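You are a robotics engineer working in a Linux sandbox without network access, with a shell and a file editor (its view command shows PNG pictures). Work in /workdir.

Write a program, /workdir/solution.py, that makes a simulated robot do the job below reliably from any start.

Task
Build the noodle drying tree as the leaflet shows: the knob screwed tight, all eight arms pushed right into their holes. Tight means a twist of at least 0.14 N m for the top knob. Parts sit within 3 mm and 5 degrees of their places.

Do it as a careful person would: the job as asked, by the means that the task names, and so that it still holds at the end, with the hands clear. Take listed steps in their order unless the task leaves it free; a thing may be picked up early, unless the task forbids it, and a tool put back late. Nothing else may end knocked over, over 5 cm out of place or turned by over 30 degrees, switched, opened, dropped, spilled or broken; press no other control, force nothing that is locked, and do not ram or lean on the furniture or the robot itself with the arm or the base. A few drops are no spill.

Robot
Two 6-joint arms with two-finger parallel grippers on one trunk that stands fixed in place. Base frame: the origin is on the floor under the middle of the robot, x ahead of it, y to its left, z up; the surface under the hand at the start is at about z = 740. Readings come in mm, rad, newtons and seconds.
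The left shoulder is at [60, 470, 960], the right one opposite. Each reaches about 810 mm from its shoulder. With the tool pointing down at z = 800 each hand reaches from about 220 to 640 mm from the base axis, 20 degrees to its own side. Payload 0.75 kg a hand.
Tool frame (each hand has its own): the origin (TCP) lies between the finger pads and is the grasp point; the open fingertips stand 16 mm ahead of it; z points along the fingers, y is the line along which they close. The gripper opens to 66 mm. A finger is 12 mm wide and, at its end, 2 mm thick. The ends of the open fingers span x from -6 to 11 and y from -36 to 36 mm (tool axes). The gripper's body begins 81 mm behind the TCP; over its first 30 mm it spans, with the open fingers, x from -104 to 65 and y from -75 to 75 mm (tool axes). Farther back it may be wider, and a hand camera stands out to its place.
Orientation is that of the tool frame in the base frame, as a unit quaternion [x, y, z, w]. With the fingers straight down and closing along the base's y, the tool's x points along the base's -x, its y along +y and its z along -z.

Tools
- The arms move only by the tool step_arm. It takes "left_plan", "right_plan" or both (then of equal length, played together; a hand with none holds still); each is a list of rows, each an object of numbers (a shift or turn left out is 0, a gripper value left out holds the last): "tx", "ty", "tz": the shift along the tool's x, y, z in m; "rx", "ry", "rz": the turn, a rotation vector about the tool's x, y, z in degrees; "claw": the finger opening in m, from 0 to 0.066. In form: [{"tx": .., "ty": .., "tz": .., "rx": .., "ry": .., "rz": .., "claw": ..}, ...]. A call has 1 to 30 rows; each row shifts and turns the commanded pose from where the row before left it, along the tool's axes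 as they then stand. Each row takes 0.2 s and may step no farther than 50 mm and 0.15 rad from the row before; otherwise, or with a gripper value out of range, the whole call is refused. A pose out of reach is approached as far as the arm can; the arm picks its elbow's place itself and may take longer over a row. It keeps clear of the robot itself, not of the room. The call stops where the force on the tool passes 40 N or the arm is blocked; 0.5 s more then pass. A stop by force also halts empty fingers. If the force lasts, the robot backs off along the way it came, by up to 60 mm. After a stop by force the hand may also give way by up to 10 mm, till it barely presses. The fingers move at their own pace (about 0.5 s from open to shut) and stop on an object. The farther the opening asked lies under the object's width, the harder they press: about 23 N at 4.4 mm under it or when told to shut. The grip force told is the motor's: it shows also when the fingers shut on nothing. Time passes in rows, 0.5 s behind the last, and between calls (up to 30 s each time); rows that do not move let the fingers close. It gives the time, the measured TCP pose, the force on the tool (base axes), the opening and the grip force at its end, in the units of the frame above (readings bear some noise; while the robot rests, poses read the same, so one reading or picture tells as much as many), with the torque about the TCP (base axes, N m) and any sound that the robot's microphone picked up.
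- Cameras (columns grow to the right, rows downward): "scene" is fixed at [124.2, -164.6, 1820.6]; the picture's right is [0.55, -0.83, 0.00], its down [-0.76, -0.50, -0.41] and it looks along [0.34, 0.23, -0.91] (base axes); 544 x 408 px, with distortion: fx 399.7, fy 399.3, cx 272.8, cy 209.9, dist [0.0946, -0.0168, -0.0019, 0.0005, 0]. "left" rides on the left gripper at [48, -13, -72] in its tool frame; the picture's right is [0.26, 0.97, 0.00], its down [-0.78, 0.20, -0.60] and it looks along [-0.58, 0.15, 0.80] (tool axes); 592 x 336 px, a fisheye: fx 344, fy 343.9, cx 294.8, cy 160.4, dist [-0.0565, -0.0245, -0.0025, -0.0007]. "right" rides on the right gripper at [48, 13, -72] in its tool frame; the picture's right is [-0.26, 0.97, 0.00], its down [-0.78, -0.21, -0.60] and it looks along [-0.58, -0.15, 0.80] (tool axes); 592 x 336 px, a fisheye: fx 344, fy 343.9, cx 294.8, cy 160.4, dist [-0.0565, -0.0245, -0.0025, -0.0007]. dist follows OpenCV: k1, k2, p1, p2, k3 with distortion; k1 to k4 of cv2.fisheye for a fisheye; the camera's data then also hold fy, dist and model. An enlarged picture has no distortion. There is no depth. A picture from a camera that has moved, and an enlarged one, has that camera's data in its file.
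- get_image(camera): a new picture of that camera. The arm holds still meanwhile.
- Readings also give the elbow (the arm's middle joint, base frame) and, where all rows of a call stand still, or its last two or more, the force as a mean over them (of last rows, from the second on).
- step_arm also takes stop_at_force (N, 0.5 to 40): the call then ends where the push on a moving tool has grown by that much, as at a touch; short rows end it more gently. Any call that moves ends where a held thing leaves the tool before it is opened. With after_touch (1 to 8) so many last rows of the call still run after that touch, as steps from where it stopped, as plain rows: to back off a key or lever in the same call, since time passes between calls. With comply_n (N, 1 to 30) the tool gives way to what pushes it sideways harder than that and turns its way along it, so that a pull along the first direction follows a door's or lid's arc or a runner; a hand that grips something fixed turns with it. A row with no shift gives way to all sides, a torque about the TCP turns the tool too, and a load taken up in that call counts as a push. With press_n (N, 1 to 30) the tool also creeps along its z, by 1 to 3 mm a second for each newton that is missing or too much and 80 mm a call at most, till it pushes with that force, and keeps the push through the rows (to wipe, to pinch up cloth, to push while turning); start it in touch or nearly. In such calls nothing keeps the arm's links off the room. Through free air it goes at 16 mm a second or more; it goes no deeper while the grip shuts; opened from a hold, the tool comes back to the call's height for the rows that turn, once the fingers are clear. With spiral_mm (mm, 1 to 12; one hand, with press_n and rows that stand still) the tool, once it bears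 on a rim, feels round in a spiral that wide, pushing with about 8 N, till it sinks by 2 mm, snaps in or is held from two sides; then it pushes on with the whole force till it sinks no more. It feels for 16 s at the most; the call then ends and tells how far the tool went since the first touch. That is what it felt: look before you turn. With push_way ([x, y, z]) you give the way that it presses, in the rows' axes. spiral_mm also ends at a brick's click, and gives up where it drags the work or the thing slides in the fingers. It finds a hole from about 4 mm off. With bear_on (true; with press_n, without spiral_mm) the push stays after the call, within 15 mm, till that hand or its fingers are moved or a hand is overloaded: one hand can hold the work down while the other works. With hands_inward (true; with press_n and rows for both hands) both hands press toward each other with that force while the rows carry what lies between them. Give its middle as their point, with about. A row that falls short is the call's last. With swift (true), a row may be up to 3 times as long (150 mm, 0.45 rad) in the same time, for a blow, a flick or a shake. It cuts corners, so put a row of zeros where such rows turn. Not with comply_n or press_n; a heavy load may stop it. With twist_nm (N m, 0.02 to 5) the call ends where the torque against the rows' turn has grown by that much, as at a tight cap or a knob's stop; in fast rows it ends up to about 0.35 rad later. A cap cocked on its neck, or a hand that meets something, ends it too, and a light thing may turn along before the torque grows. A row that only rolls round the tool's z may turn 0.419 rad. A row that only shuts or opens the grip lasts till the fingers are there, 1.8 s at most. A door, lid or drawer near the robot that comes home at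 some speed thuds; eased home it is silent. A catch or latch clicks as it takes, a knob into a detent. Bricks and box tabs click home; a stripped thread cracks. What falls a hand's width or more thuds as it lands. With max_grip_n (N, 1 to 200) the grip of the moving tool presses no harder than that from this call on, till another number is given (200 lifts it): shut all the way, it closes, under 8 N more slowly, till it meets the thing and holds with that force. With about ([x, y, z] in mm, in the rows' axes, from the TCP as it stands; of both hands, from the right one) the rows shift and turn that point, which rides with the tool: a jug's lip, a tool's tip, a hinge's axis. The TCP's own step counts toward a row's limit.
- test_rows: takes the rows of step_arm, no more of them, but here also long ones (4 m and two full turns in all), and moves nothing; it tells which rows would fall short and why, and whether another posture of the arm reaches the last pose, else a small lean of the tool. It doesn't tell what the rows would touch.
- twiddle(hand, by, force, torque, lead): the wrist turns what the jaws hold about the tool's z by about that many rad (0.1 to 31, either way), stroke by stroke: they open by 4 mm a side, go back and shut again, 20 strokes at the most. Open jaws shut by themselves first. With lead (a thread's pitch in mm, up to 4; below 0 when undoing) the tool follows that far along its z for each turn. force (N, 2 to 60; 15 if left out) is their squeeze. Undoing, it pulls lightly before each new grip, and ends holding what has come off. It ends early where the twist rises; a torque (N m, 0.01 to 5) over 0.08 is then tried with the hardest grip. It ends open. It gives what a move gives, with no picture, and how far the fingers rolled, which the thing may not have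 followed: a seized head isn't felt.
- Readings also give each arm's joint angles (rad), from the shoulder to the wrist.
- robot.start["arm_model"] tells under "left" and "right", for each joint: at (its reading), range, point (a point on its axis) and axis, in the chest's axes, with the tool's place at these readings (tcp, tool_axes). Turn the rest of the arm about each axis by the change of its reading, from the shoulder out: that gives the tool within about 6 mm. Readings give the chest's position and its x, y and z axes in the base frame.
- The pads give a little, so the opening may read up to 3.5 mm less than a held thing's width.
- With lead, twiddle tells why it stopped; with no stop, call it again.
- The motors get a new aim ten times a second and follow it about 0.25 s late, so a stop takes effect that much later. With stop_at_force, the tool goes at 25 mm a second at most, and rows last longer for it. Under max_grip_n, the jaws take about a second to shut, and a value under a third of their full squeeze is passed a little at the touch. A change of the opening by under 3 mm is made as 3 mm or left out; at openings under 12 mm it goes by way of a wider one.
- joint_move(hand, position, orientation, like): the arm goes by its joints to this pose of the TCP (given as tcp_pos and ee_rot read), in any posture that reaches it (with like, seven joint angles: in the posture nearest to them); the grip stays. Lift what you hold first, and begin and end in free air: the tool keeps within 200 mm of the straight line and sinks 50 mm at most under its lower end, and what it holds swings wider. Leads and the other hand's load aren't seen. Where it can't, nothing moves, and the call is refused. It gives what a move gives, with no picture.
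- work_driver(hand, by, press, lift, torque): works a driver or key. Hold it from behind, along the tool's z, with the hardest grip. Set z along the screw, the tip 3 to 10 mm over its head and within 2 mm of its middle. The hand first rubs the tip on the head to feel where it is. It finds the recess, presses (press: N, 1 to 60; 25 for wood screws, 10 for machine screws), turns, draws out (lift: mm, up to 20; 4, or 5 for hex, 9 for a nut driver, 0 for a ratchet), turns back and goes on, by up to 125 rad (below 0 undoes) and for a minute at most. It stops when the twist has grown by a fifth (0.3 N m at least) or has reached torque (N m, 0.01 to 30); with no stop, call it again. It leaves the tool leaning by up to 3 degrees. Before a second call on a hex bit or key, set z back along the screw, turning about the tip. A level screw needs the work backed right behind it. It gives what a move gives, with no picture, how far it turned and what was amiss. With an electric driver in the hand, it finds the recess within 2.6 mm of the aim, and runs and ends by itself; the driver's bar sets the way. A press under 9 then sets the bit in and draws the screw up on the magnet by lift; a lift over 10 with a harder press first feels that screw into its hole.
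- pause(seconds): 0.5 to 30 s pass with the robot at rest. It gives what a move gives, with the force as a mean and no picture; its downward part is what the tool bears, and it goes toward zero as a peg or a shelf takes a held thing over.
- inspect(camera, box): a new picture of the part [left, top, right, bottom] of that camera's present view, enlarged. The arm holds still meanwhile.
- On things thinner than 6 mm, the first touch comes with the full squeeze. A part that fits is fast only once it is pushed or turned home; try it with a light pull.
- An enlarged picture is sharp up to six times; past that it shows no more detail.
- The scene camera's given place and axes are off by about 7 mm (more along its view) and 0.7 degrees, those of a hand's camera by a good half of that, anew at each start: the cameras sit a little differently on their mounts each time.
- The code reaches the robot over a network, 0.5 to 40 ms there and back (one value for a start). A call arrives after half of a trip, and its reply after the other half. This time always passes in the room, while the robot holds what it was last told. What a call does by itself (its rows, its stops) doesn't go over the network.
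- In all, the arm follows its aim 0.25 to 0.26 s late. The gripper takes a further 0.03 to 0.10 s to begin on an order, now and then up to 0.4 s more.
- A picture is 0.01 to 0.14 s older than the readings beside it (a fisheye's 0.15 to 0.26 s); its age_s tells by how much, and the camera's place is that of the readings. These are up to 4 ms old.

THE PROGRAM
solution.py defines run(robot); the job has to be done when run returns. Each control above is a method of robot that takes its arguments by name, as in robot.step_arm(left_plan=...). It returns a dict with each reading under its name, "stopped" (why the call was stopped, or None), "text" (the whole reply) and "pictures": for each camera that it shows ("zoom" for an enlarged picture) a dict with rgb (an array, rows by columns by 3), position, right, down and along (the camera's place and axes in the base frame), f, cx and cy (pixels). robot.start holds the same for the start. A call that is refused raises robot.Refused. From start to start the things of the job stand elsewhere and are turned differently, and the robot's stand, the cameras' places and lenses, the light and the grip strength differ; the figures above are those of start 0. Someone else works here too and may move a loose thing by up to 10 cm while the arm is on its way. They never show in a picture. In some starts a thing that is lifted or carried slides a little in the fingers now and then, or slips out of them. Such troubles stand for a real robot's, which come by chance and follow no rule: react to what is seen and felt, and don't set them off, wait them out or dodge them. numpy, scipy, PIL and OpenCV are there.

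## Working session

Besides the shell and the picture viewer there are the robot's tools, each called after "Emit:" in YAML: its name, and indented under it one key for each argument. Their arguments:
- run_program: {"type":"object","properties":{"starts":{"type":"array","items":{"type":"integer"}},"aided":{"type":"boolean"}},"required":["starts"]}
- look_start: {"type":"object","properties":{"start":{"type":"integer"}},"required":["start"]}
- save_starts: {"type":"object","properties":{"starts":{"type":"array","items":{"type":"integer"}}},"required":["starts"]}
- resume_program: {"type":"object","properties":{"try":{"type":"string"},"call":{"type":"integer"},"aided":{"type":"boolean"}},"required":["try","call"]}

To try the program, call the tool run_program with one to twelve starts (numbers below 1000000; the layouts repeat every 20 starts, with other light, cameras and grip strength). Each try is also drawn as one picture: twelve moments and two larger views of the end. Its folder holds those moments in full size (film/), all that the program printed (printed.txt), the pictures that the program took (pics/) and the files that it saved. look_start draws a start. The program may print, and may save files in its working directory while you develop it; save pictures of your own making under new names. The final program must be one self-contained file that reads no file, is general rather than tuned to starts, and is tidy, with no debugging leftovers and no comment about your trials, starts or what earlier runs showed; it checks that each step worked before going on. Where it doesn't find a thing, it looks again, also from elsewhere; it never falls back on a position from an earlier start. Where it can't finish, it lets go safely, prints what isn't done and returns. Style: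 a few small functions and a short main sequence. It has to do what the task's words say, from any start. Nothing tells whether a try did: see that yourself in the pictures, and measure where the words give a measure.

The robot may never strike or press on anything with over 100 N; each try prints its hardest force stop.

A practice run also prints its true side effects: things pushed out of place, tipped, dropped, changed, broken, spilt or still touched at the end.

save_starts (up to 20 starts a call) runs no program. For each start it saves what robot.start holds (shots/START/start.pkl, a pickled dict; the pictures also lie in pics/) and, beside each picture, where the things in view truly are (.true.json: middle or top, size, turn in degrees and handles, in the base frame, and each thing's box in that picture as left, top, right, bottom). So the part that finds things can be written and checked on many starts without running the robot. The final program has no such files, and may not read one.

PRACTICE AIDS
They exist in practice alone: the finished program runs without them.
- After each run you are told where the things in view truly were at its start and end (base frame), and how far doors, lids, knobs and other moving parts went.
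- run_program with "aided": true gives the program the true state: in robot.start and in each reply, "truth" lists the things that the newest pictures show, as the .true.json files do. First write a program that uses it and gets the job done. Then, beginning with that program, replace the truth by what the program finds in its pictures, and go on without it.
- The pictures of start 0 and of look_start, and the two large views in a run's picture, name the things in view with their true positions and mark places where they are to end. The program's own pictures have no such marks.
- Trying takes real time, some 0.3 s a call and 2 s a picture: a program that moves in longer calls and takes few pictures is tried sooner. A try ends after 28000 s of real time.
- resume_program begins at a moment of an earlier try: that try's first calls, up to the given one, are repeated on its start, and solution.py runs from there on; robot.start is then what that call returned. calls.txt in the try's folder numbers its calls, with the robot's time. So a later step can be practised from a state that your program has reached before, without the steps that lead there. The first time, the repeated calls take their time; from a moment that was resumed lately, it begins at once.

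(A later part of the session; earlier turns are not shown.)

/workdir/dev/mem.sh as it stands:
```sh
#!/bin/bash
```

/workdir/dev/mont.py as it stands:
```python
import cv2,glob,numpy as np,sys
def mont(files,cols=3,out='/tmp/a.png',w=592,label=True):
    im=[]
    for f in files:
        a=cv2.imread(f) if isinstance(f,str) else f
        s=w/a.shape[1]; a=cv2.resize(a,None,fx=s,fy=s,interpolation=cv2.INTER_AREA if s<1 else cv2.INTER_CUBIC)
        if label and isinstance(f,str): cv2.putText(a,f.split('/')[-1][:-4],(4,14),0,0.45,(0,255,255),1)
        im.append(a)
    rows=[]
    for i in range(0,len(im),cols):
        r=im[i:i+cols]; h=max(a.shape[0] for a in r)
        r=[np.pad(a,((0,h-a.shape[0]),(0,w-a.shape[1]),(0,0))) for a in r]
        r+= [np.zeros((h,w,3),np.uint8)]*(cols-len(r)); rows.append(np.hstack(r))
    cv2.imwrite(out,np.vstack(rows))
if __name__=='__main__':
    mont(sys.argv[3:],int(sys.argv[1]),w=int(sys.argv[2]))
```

View /tmp/a.png

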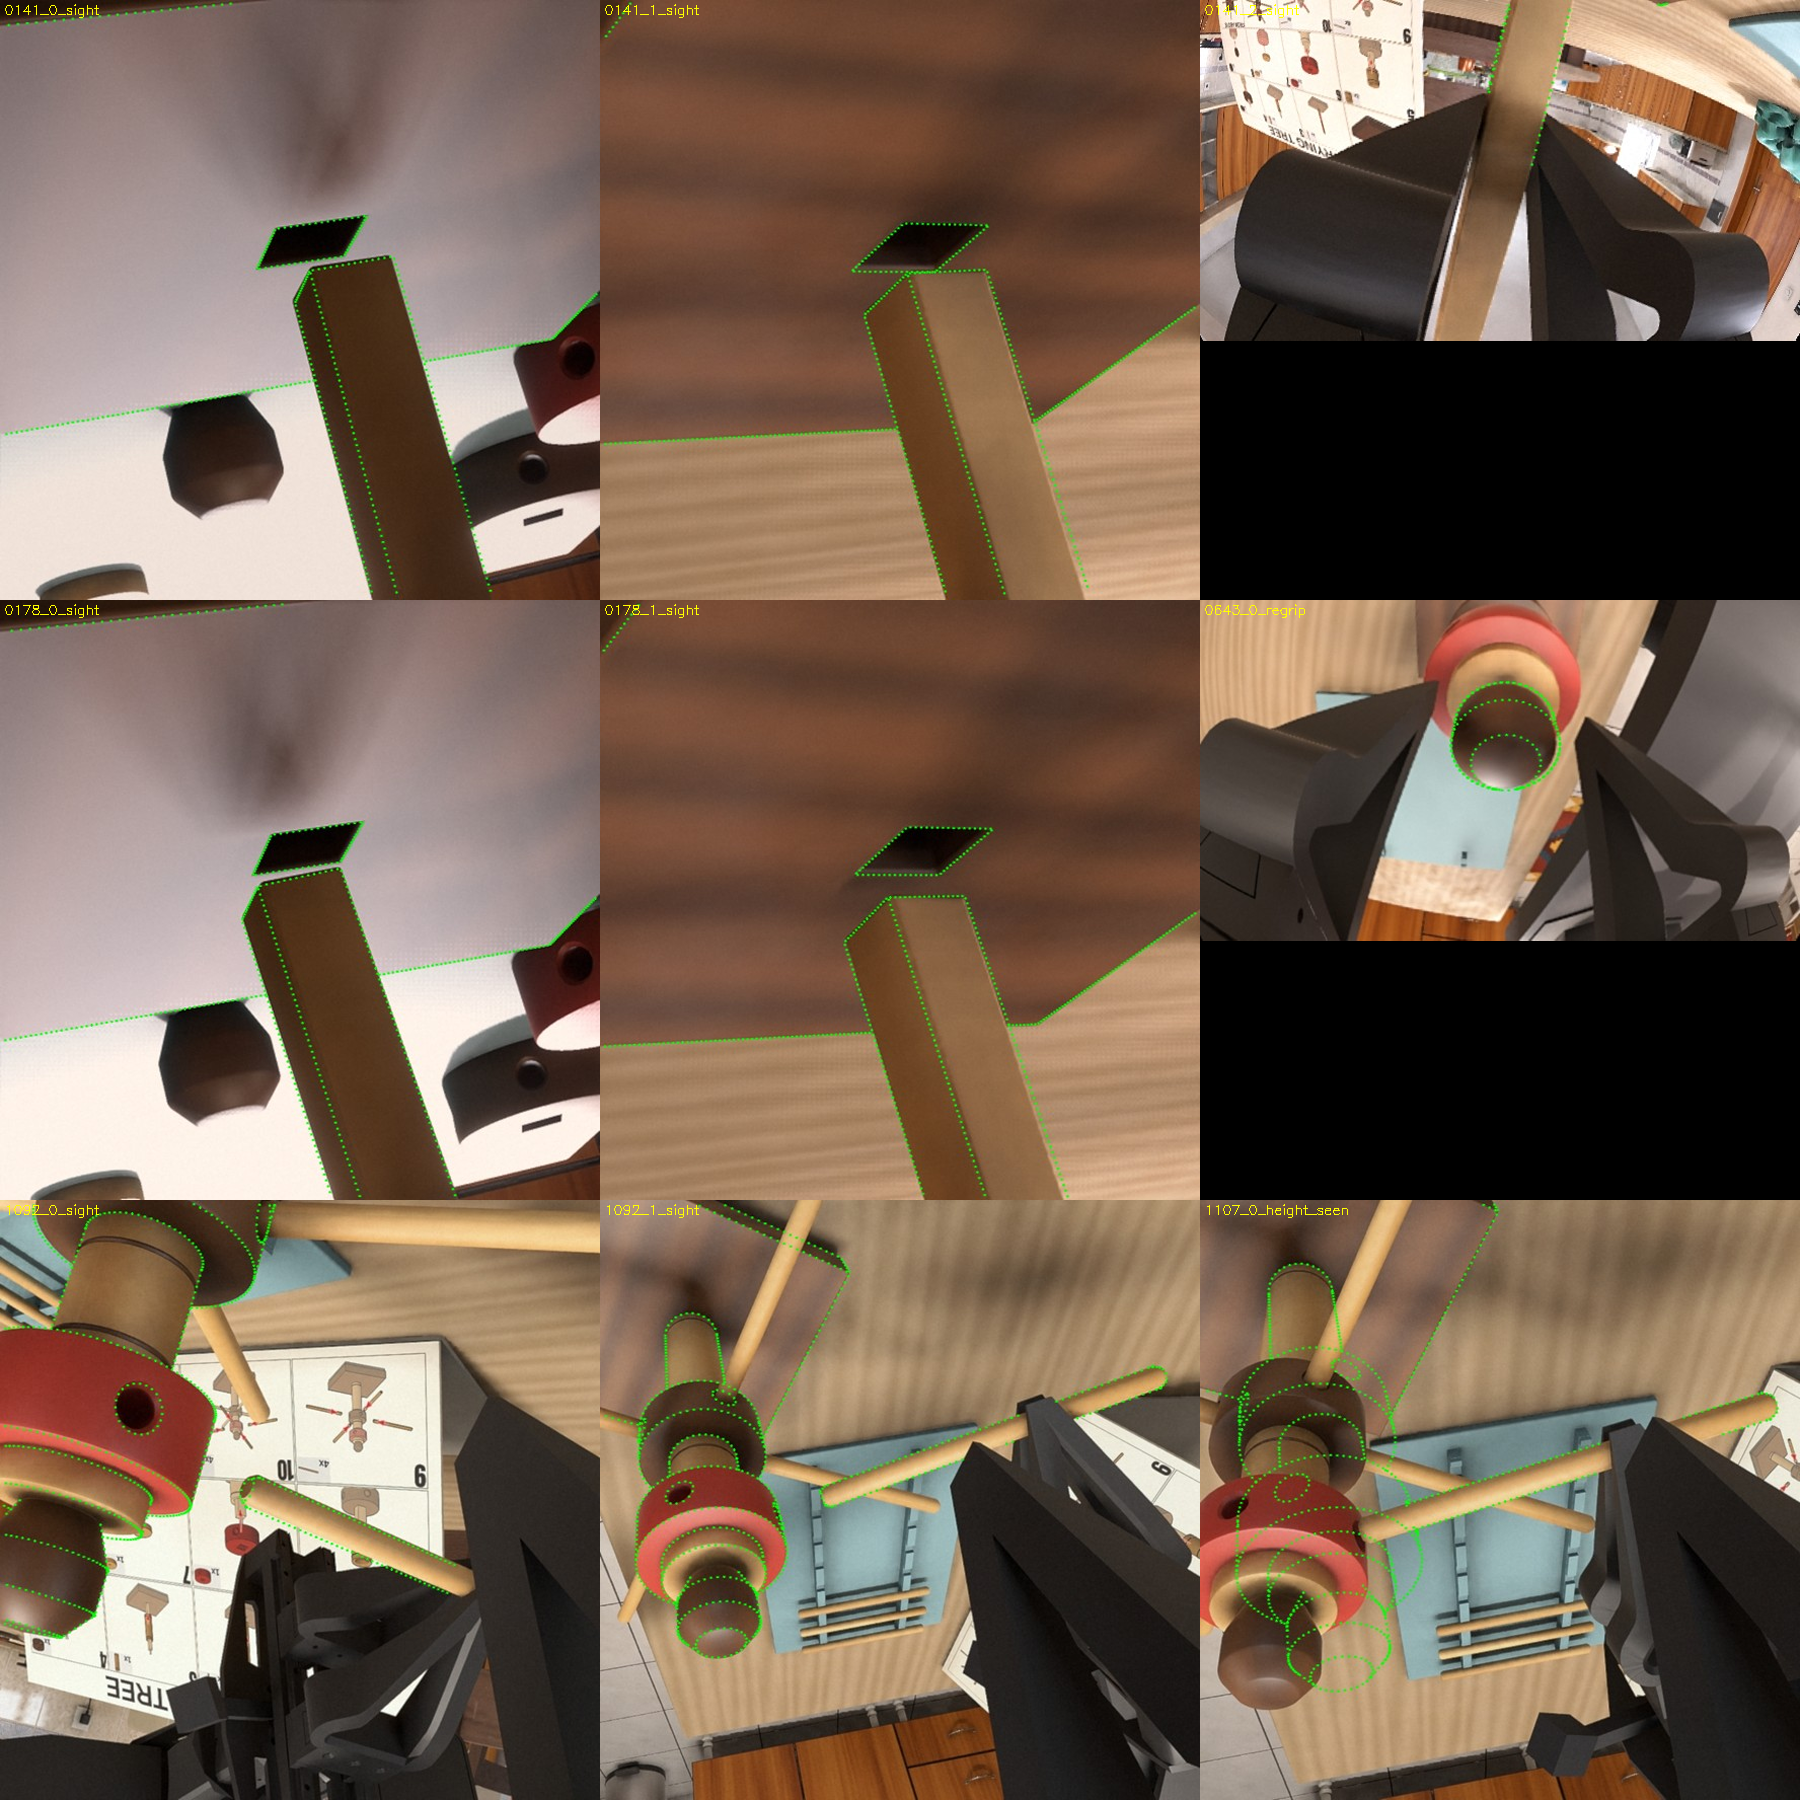

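```bash
cd /workdir/runs; python3 /workdir/dev/mont.py 3 600 050_start25/dbg/1101* 050_start25/dbg/1174* 050_start25/dbg/1177* 050_start25/dbg/1214* 050_start25/dbg/1256* 050_start25/dbg/1262*;  awk '$1>=1165 && $1<=1262' 050_start25/moves.txt | grep "enter\|push" | cut -c1-170; grep -A1 "fit height" 050_start25/log.txt | tail -32 | cut -c1-200
```

```text
1165 r enter>close_in>settle len 5.2 miss [ 0.3 -0.7 -1.6] 0.4 dq [ 0.01 -0.06  0.21  0.34 -0.16 -0.  ] F [-14.7  -6.8  -3.3] gap 7.8
1166 r enter>close_in>settle len 1.6 miss [ 0.2 -0.6 -1.1] 0.4 dq [-0.01 -0.04  0.04  0.44 -0.07 -0.09] F [-5.1 -2.4 -1.6] gap 7.8
1167 r seat_part>enter>glide len 11.0 miss [ 1.8 -0.2 -2. ] 0.3 dq [ 0.08  0.27 -0.17  0.04 -0.25 -0.01] F [26.9 12.4 -2.1] gap 7.8
1168 r enter>close_in>settle len 3.9 miss [ 0.2 -0.7  0.2] 0.1 dq [ 0.07  0.02 -0.1   0.1   0.18 -0.11] F [-8.3 -3.8 -2.9] gap 7.8
1169 r enter>close_in>settle len 0.9 miss [ 0.8 -0.   2.3] 0.1 dq [ 0.02  0.   -0.48  0.16  0.18 -0.49] F [-12.7  -6.4  -2.4] gap 7.8
1170 r enter>close_in>settle len 1.8 miss [ 0.4 -0.4 -0.6] 0.2 dq [ 0.02 -0.1   0.22  0.13 -0.23  0.05] F [13.7  6.8  1.3] gap 7.8
1171 r enter>close_in>settle len 7.9 miss [ 1.3  0.7 -2. ] 0.2 dq [-0.02  0.34 -0.29  0.01 -0.23 -0.06] F [24.7 11.2 -2.8] gap 7.8
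1172 r seat_part>push_in>glide len 5.7 miss [ 0.4  0.3 -1.1] 0.1 dq [ 0.01  0.22 -0.15 -0.13 -0.01  0.06] F [24.3 10.8 -2.2] gap 7.8
1175 r seat_part>push_in>glide len 7.2 miss [ 1.2 -0.4 -0.9] 0.6 dq [ 0.08 -0.02  0.26 -0.17 -0.38 -0.18] F [25.3 10.6 -2.7] gap 7.8
1178 r seat_part>push_in>glide len 6.0 miss [ 2.7 -0.3 -0.6] 0.8 dq [ 0.13  0.02  0.16 -0.26 -0.65 -0.12] F [25.4  9.8 -3.4] gap 7.8
1181 r push_in>back_out>glide len 32.2 miss [-0.1 -1.3 -1.5] 0.6 dq [ 0.01 -0.38  0.72  0.47 -0.32  0.29] F [-26.3 -11.9  -1.3] gap 7.8
1207 r enter>close_in>settle len 4.8 miss [ 0.5 -0.6 -1.1] 0.5 dq [-0.01 -0.11  0.18  0.45 -0.2  -0.13] F [ 8.1  4.3 -0.8] gap 7.8
1208 r enter>close_in>settle len 1.5 miss [-0.  -0.9 -1.1] 0.4 dq [ 0.01  0.02 -0.07  0.43  0.14 -0.12] F [-4.4 -2.1 -2.5] gap 7.8
1209 r seat_part>enter>glide len 12.5 miss [ 1.6 -0.4 -1.9] 0.2 dq [ 0.09  0.48 -0.64  0.19  0.17 -0.12] F [27.4 12.4 -1.3] gap 7.8
1210 r enter>close_in>settle len 3.6 miss [-0.4 -0.3 -0.3] 0.1 dq [-0.   -0.06  0.12  0.1   0.05  0.03] F [-13.1  -6.5  -3. ] gap 7.8
1211 r enter>close_in>settle len 7.1 miss [ 0.5 -0.3 -2.4] 0.1 dq [ 0.07  0.22  0.11 -0.19 -0.08  0.34] F [26.4 11.6 -1.8] gap 7.8
1212 r seat_part>push_in>glide len 6.0 miss [ 2.   0.5 -0.7] 0.4 dq [ 0.    0.43 -0.85  0.38  0.06 -0.25] F [26.1 11.9 -3.2] gap 7.8
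1215 r seat_part>push_in>glide len 6.4 miss [ 2.4 -0.7 -0.5] 0.4 dq [ 0.13  0.22 -0.42  0.21 -0.09 -0.37] F [24.6 11.7 -2.8] gap 7.8
1218 r seat_part>push_in>glide len 5.5 miss [3.  0.1 0.2] 0.7 dq [ 0.04  0.12 -0.44  0.33 -0.46 -0.51] F [25.1 12.3 -2.7] gap 7.8
1221 r push_in>back_out>glide len 31.2 miss [ 0.3 -0.8 -2.8] 0.6 dq [-0.02  0.02  0.18  0.54 -0.14 -0.02] F [-27.6 -12.1  -1.9] gap 7.8
1247 r enter>close_in>settle len 8.2 miss [-0.1 -1.  -4.8] 0.6 dq [ 0.   -0.15  0.92  0.37 -0.44  0.24] F [-12.8  -6.4  -3.9] gap 7.8
1248 r enter>close_in>settle len 5.0 miss [ 0.4 -0.4  4.8] 0.5 dq [ 0.02  0.05 -1.13  0.34  0.65 -0.54] F [-20.1  -9.2  -5.1] gap 7.8
1249 r seat_part>enter>glide len 12.3 miss [ 0.7 -0.5 -1.5] 0.2 dq [ 0.05 -0.06  0.35  0.04 -0.29  0.18] F [30.5 12.9 -0.7] gap 7.8
1250 r enter>close_in>settle len 2.8 miss [ 1.2 -0.5 -1.5] 0.2 dq [ 0.08  0.12  0.02  0.04 -0.2   0.04] F [ 9.6  4.9 -0.5] gap 7.8
1251 r enter>close_in>settle len 1.7 miss [-1.1 -0.2  0.7] 0.4 dq [-0.    0.01 -0.09 -0.08  0.38 -0.24] F [-7.7 -3.6 -1.6] gap 7.8
1252 r enter>close_in>settle len 1.3 miss [ 0.8 -0.6 -0.3] 0.4 dq [ 0.02 -0.07 -0.01  0.37 -0.14 -0.22] F [9.7 4.3 1.3] gap 7.8
1253 r enter>close_in>settle len 7.7 miss [ 0.9 -1.3 -2.4] 0.4 dq [ 0.13  0.01  0.38  0.04 -0.24  0.06] F [28.1 13.6 -2.3] gap 7.8
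1254 r seat_part>push_in>glide len 5.9 miss [ 1.1 -0.7 -0.8] 0.1 dq [ 0.11  0.29 -0.41  0.07  0.2  -0.02] F [24.  10.5 -1.6] gap 7.8
1257 r seat_part>push_in>glide len 6.9 miss [ 2.1 -0.6 -1.2] 0.2 dq [ 0.17  0.49 -0.63 -0.04  0.23 -0.24] F [27.1 11.7 -2.8] gap 7.8
1260 r seat_part>push_in>glide len 6.1 miss [ 2.8 -0.9 -0.2] 0.3 dq [ 0.2   0.29 -0.52  0.06  0.02  0.01] F [26.7 12.2 -1.5] gap 7.8
--
       fit height_seen base 0.78 d [-0.24  0.28  0.  ] [-0.  0.  0.] | dowel 0.88 d [-0.    0.34 -0.27] [ 0.04 -0.14  0.09]
[1101 t1992 c120]   height 9.3 off [0.09 1.06] tilt [0.43 0.23] TRUE h 17.7 dz -1.0 hub [376.0, -71.0, 948.0] y62.0 dowel y16.0 t61
       fit height_seen base 0.78 d [-0.03 -0.07  0.  ] [0. 0. 0.] | dowel 0.87 d [ 0.06 -0.08  0.11] [ 0.   -0.02  0.07]
[1104 t1996 c121]   height 5.6 off [-0.03  2.09] tilt [-0.04 -0.  ] TRUE h 18.4 dz -1.0 hub [371.0, -73.0, 949.0] y62.0 dowel y15.0 t61
       fit height_seen base 0.73 d [-0.12 -0.14  0.  ] [0. 0. 0.] | dowel 0.88 d [ 0.05 -0.16  0.17] [ 0.01 -0.04 -0.03]
[1107 t2000 c121]   height 0.8 off [-1.58  0.24] tilt [ 0.26 -0.56] TRUE h 17.9 dz 1.0 hub [367.0, -75.0, 948.0] y62.0 dowel y13.0 t61
       fit height_seen base 0.70 d [-0.15 -0.    0.  ] [0. 0. 0.] | dowel 0.86 d [-0.25  0.34 -0.51] [ 0.05 -0.18 -0.65]
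[1110 t2004 c121]   height 1.0 off [-1.63 -0.79] tilt [ 0.54 -0.78] TRUE h 18.7 dz 1.0 hub [367.0, -75.0, 948.0] y62.0 dowel y12.0 t62
       fit height_seen base 0.71 d [-0.04 -0.05  0.  ] [0. 0. 0.] | dowel 0.87 d [-0.04  0.03 -0.06] [ 0.12 -0.46 -0.56]
[1113 t2008 c122]   height 0.3 off [-0.1  -1.41] tilt [ 0.35 -0.78] TRUE h 18.9 dz 0.0 hub [366.0, -76.0, 948.0] y62.0 dowel y12.0 t63
--
       fit height_seen base 0.81 d [ 0.23 -0.16  0.  ] [-0.  0.  0.] | dowel 0.88 d [-0.01  0.19 -0.13] [ 0.04 -0.12  0.07]
[1174 t2104 c126]   height 18.4 off [4.3  0.31] tilt [-1.83 -0.7 ] TRUE h 18.0 dz -1.0 hub [377.0, -72.0, 948.0] y62.0 dowel y16.0 t61
       fit height_seen base 0.74 d [-0.07 -0.13  0.  ] [0. 0. 0.] | dowel 0.86 d [-0.01  0.03  0.04] [ 0.03 -0.09  0.01]
[1177 t2108 c126]   height 18.4 off [ 2.74 -0.65] tilt [-2.94 -1.1 ] TRUE h 17.7 dz 1.0 hub [373.0, -73.0, 949.0] y62.0 dowel y15.0 t61
       fit height_seen base 0.72 d [0.09 0.1  0.  ] [0. 0. 0.] | dowel 0.87 d [0.06 0.02 0.03] [ 0.01 -0.05  0.08]
[1180 t2112 c127]   height 18.3 off [ 1.9  -0.36] tilt [-3.63 -1.41] TRUE h 18.7 dz 3.0 hub [370.0, -74.0, 949.0] y62.0 dowel y15.0 t61
--
       fit height_seen base 0.79 d [ 0.35 -0.27  0.  ] [ 0.  0. -0.] | dowel 0.85 d [ 0.35 -0.19  0.29] [ 0.05 -0.16  0.33]
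[1214 t2177 c129]   height 18.1 off [ 3.29 -0.05] tilt [-1.94 -0.74] TRUE h 18.0 dz -1.0 hub [376.0, -72.0, 948.0] y62.0 dowel y17.0 t61
       fit height_seen base 0.77 d [ 0.01 -0.    0.  ] [0. 0. 0.] | dowel 0.87 d [ 0.03  0.08 -0.04] [ 0.04 -0.13 -0.  ]
[1217 t2180 c129]   height 18.4 off [ 2.12 -0.07] tilt [-2.74 -1.28] TRUE h 18.0 dz 1.0 hub [373.0, -73.0, 949.0] y62.0 dowel y16.0 t61
       fit height_seen base 0.73 d [0.02 0.07 0.  ] [0. 0. 0.] | dowel 0.86 d [ 0.02  0.01 -0.05] [ 0.04 -0.1  -0.08]
[1220 t2184 c130]   height 18.5 off [1.08 0.02] tilt [-3.29 -1.59] TRUE h 17.7 dz 3.0 hub [372.0, -74.0, 949.0] y62.0 dowel y16.0 t61
--
       fit height_seen base 0.81 d [0.16 0.01 0.  ] [ 0. -0.  0.] | dowel 0.86 d [0.22 0.1  0.09] [ 0.11 -0.33  0.22]
[1256 t2251 c132]   height 18.2 off [ 3.91 -0.57] tilt [-2.24 -0.88] TRUE h 18.0 dz 0.0 hub [375.0, -72.0, 948.0] y62.0 dowel y17.0 t60
       fit height_seen base 0.77 d [-0.07  0.02  0.  ] [0. 0. 0.] | dowel 0.86 d [ 0.02 -0.11  0.17] [ 0.   -0.02  0.03]
[1259 t2255 c133]   height 18.6 off [ 2.74 -0.63] tilt [-3.19 -1.31] TRUE h 18.0 dz 1.0 hub [372.0, -73.0, 949.0] y62.0 dowel y17.0 t60
       fit height_seen base 0.75 d [-0.08  0.05  0.  ] [ 0. -0.  0.] | dowel 0.85 d [-0.11  0.24 -0.15] [ 0.01 -0.03 -0.04]
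[1262 t2259 c133]   height 18.7 off [ 1.91 -0.41] tilt [-3.91 -1.7 ] TRUE h 17.7 dz 4.0 hub [369.0, -74.0, 949.0] y62.0 dowel y17.0 t60
```

View /tmp/a.png

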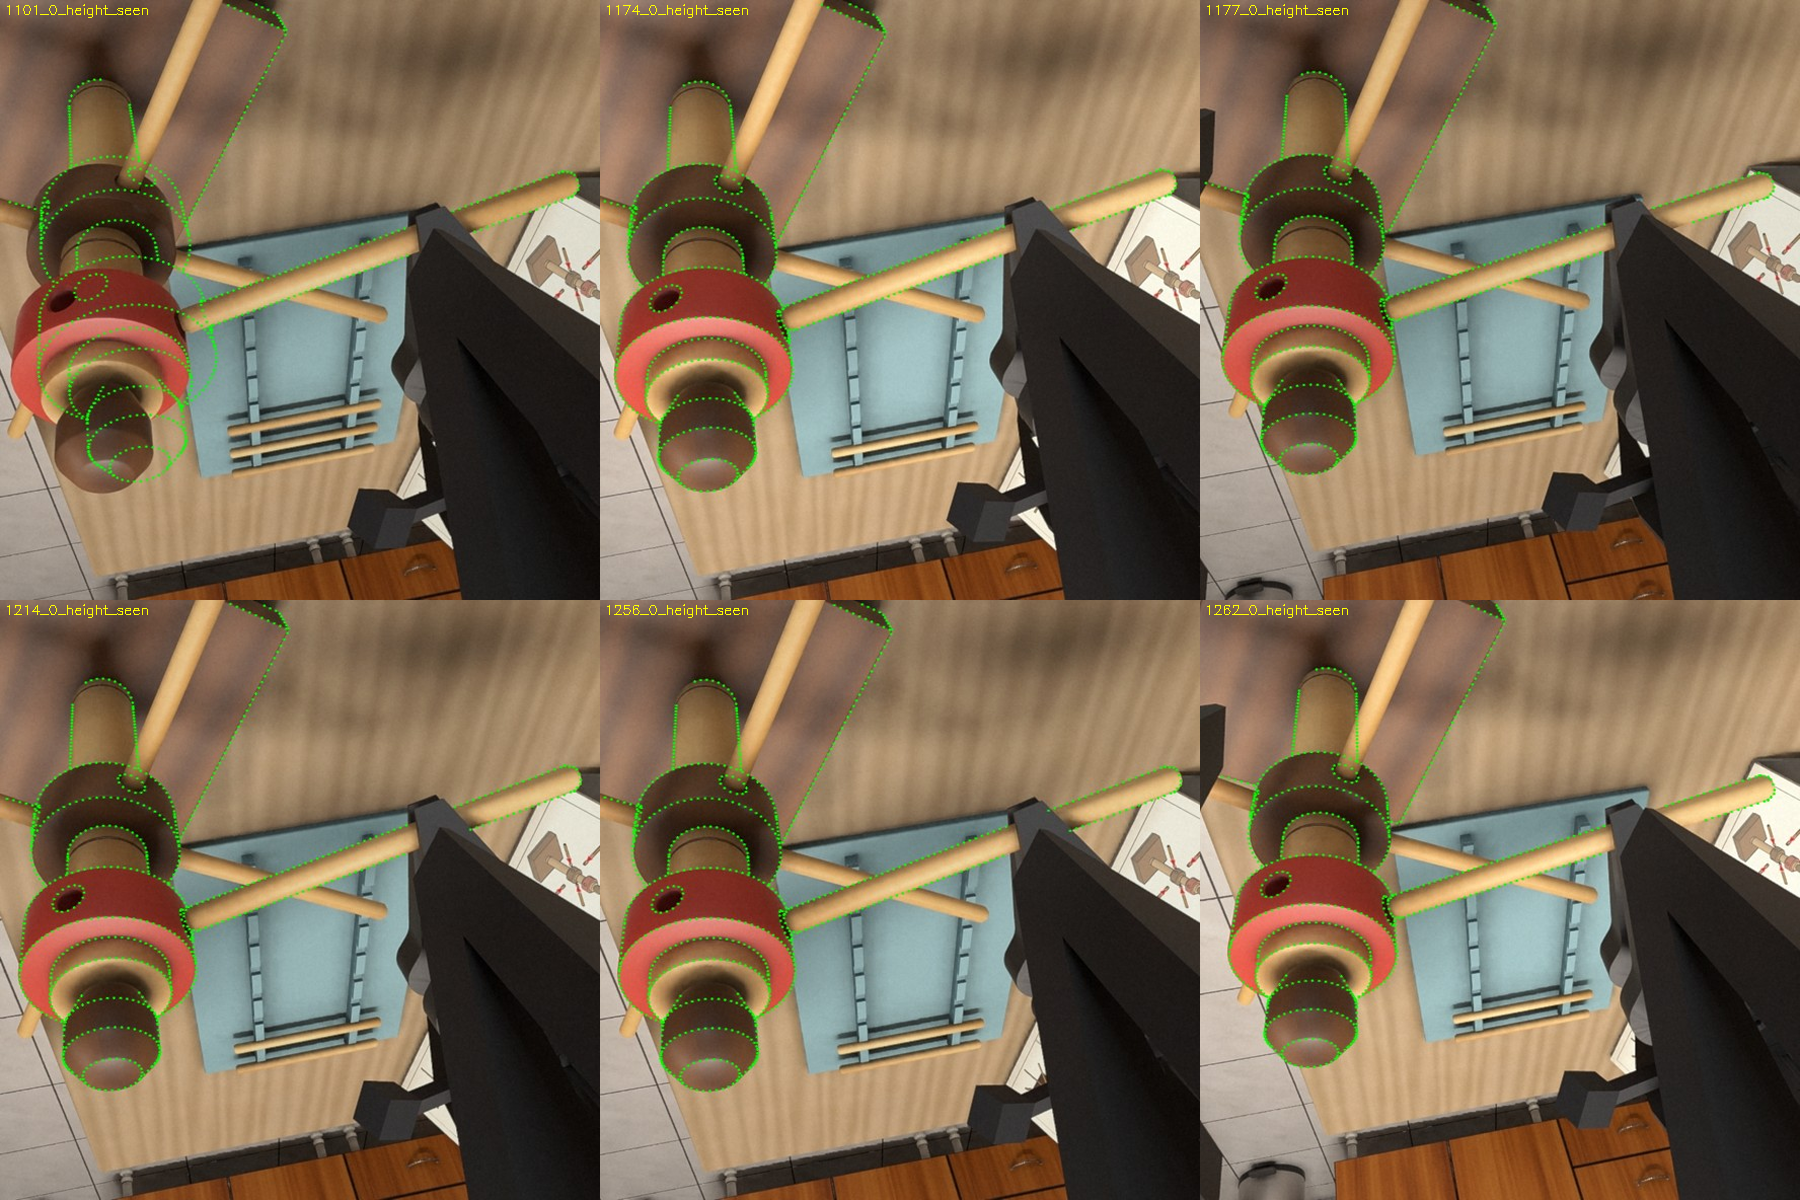

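```bash
cd /workdir; ls; wc -l src/*; ps aux | grep -E "python|mem.sh" | head
```

```text
bak
dev
pics
runs
shots
solution.py
src
start0
  246 src/10_geometry.py
  110 src/20_parts.py
  189 src/30_vision.py
  210 src/40_arm.py
  233 src/50_workshop.py
  209 src/55_search.py
   78 src/57_survey.py
  255 src/60_handle.py
  374 src/70_build.py
 1904 total
agent     9849  0.0  0.1   5392  4212 ?        S    12:14   0:00 /bin/bash dev/mem.sh
agent    11788  0.0  0.0   4324  2632 ?        S    15:33   0:00 grep -E python|mem.sh
```

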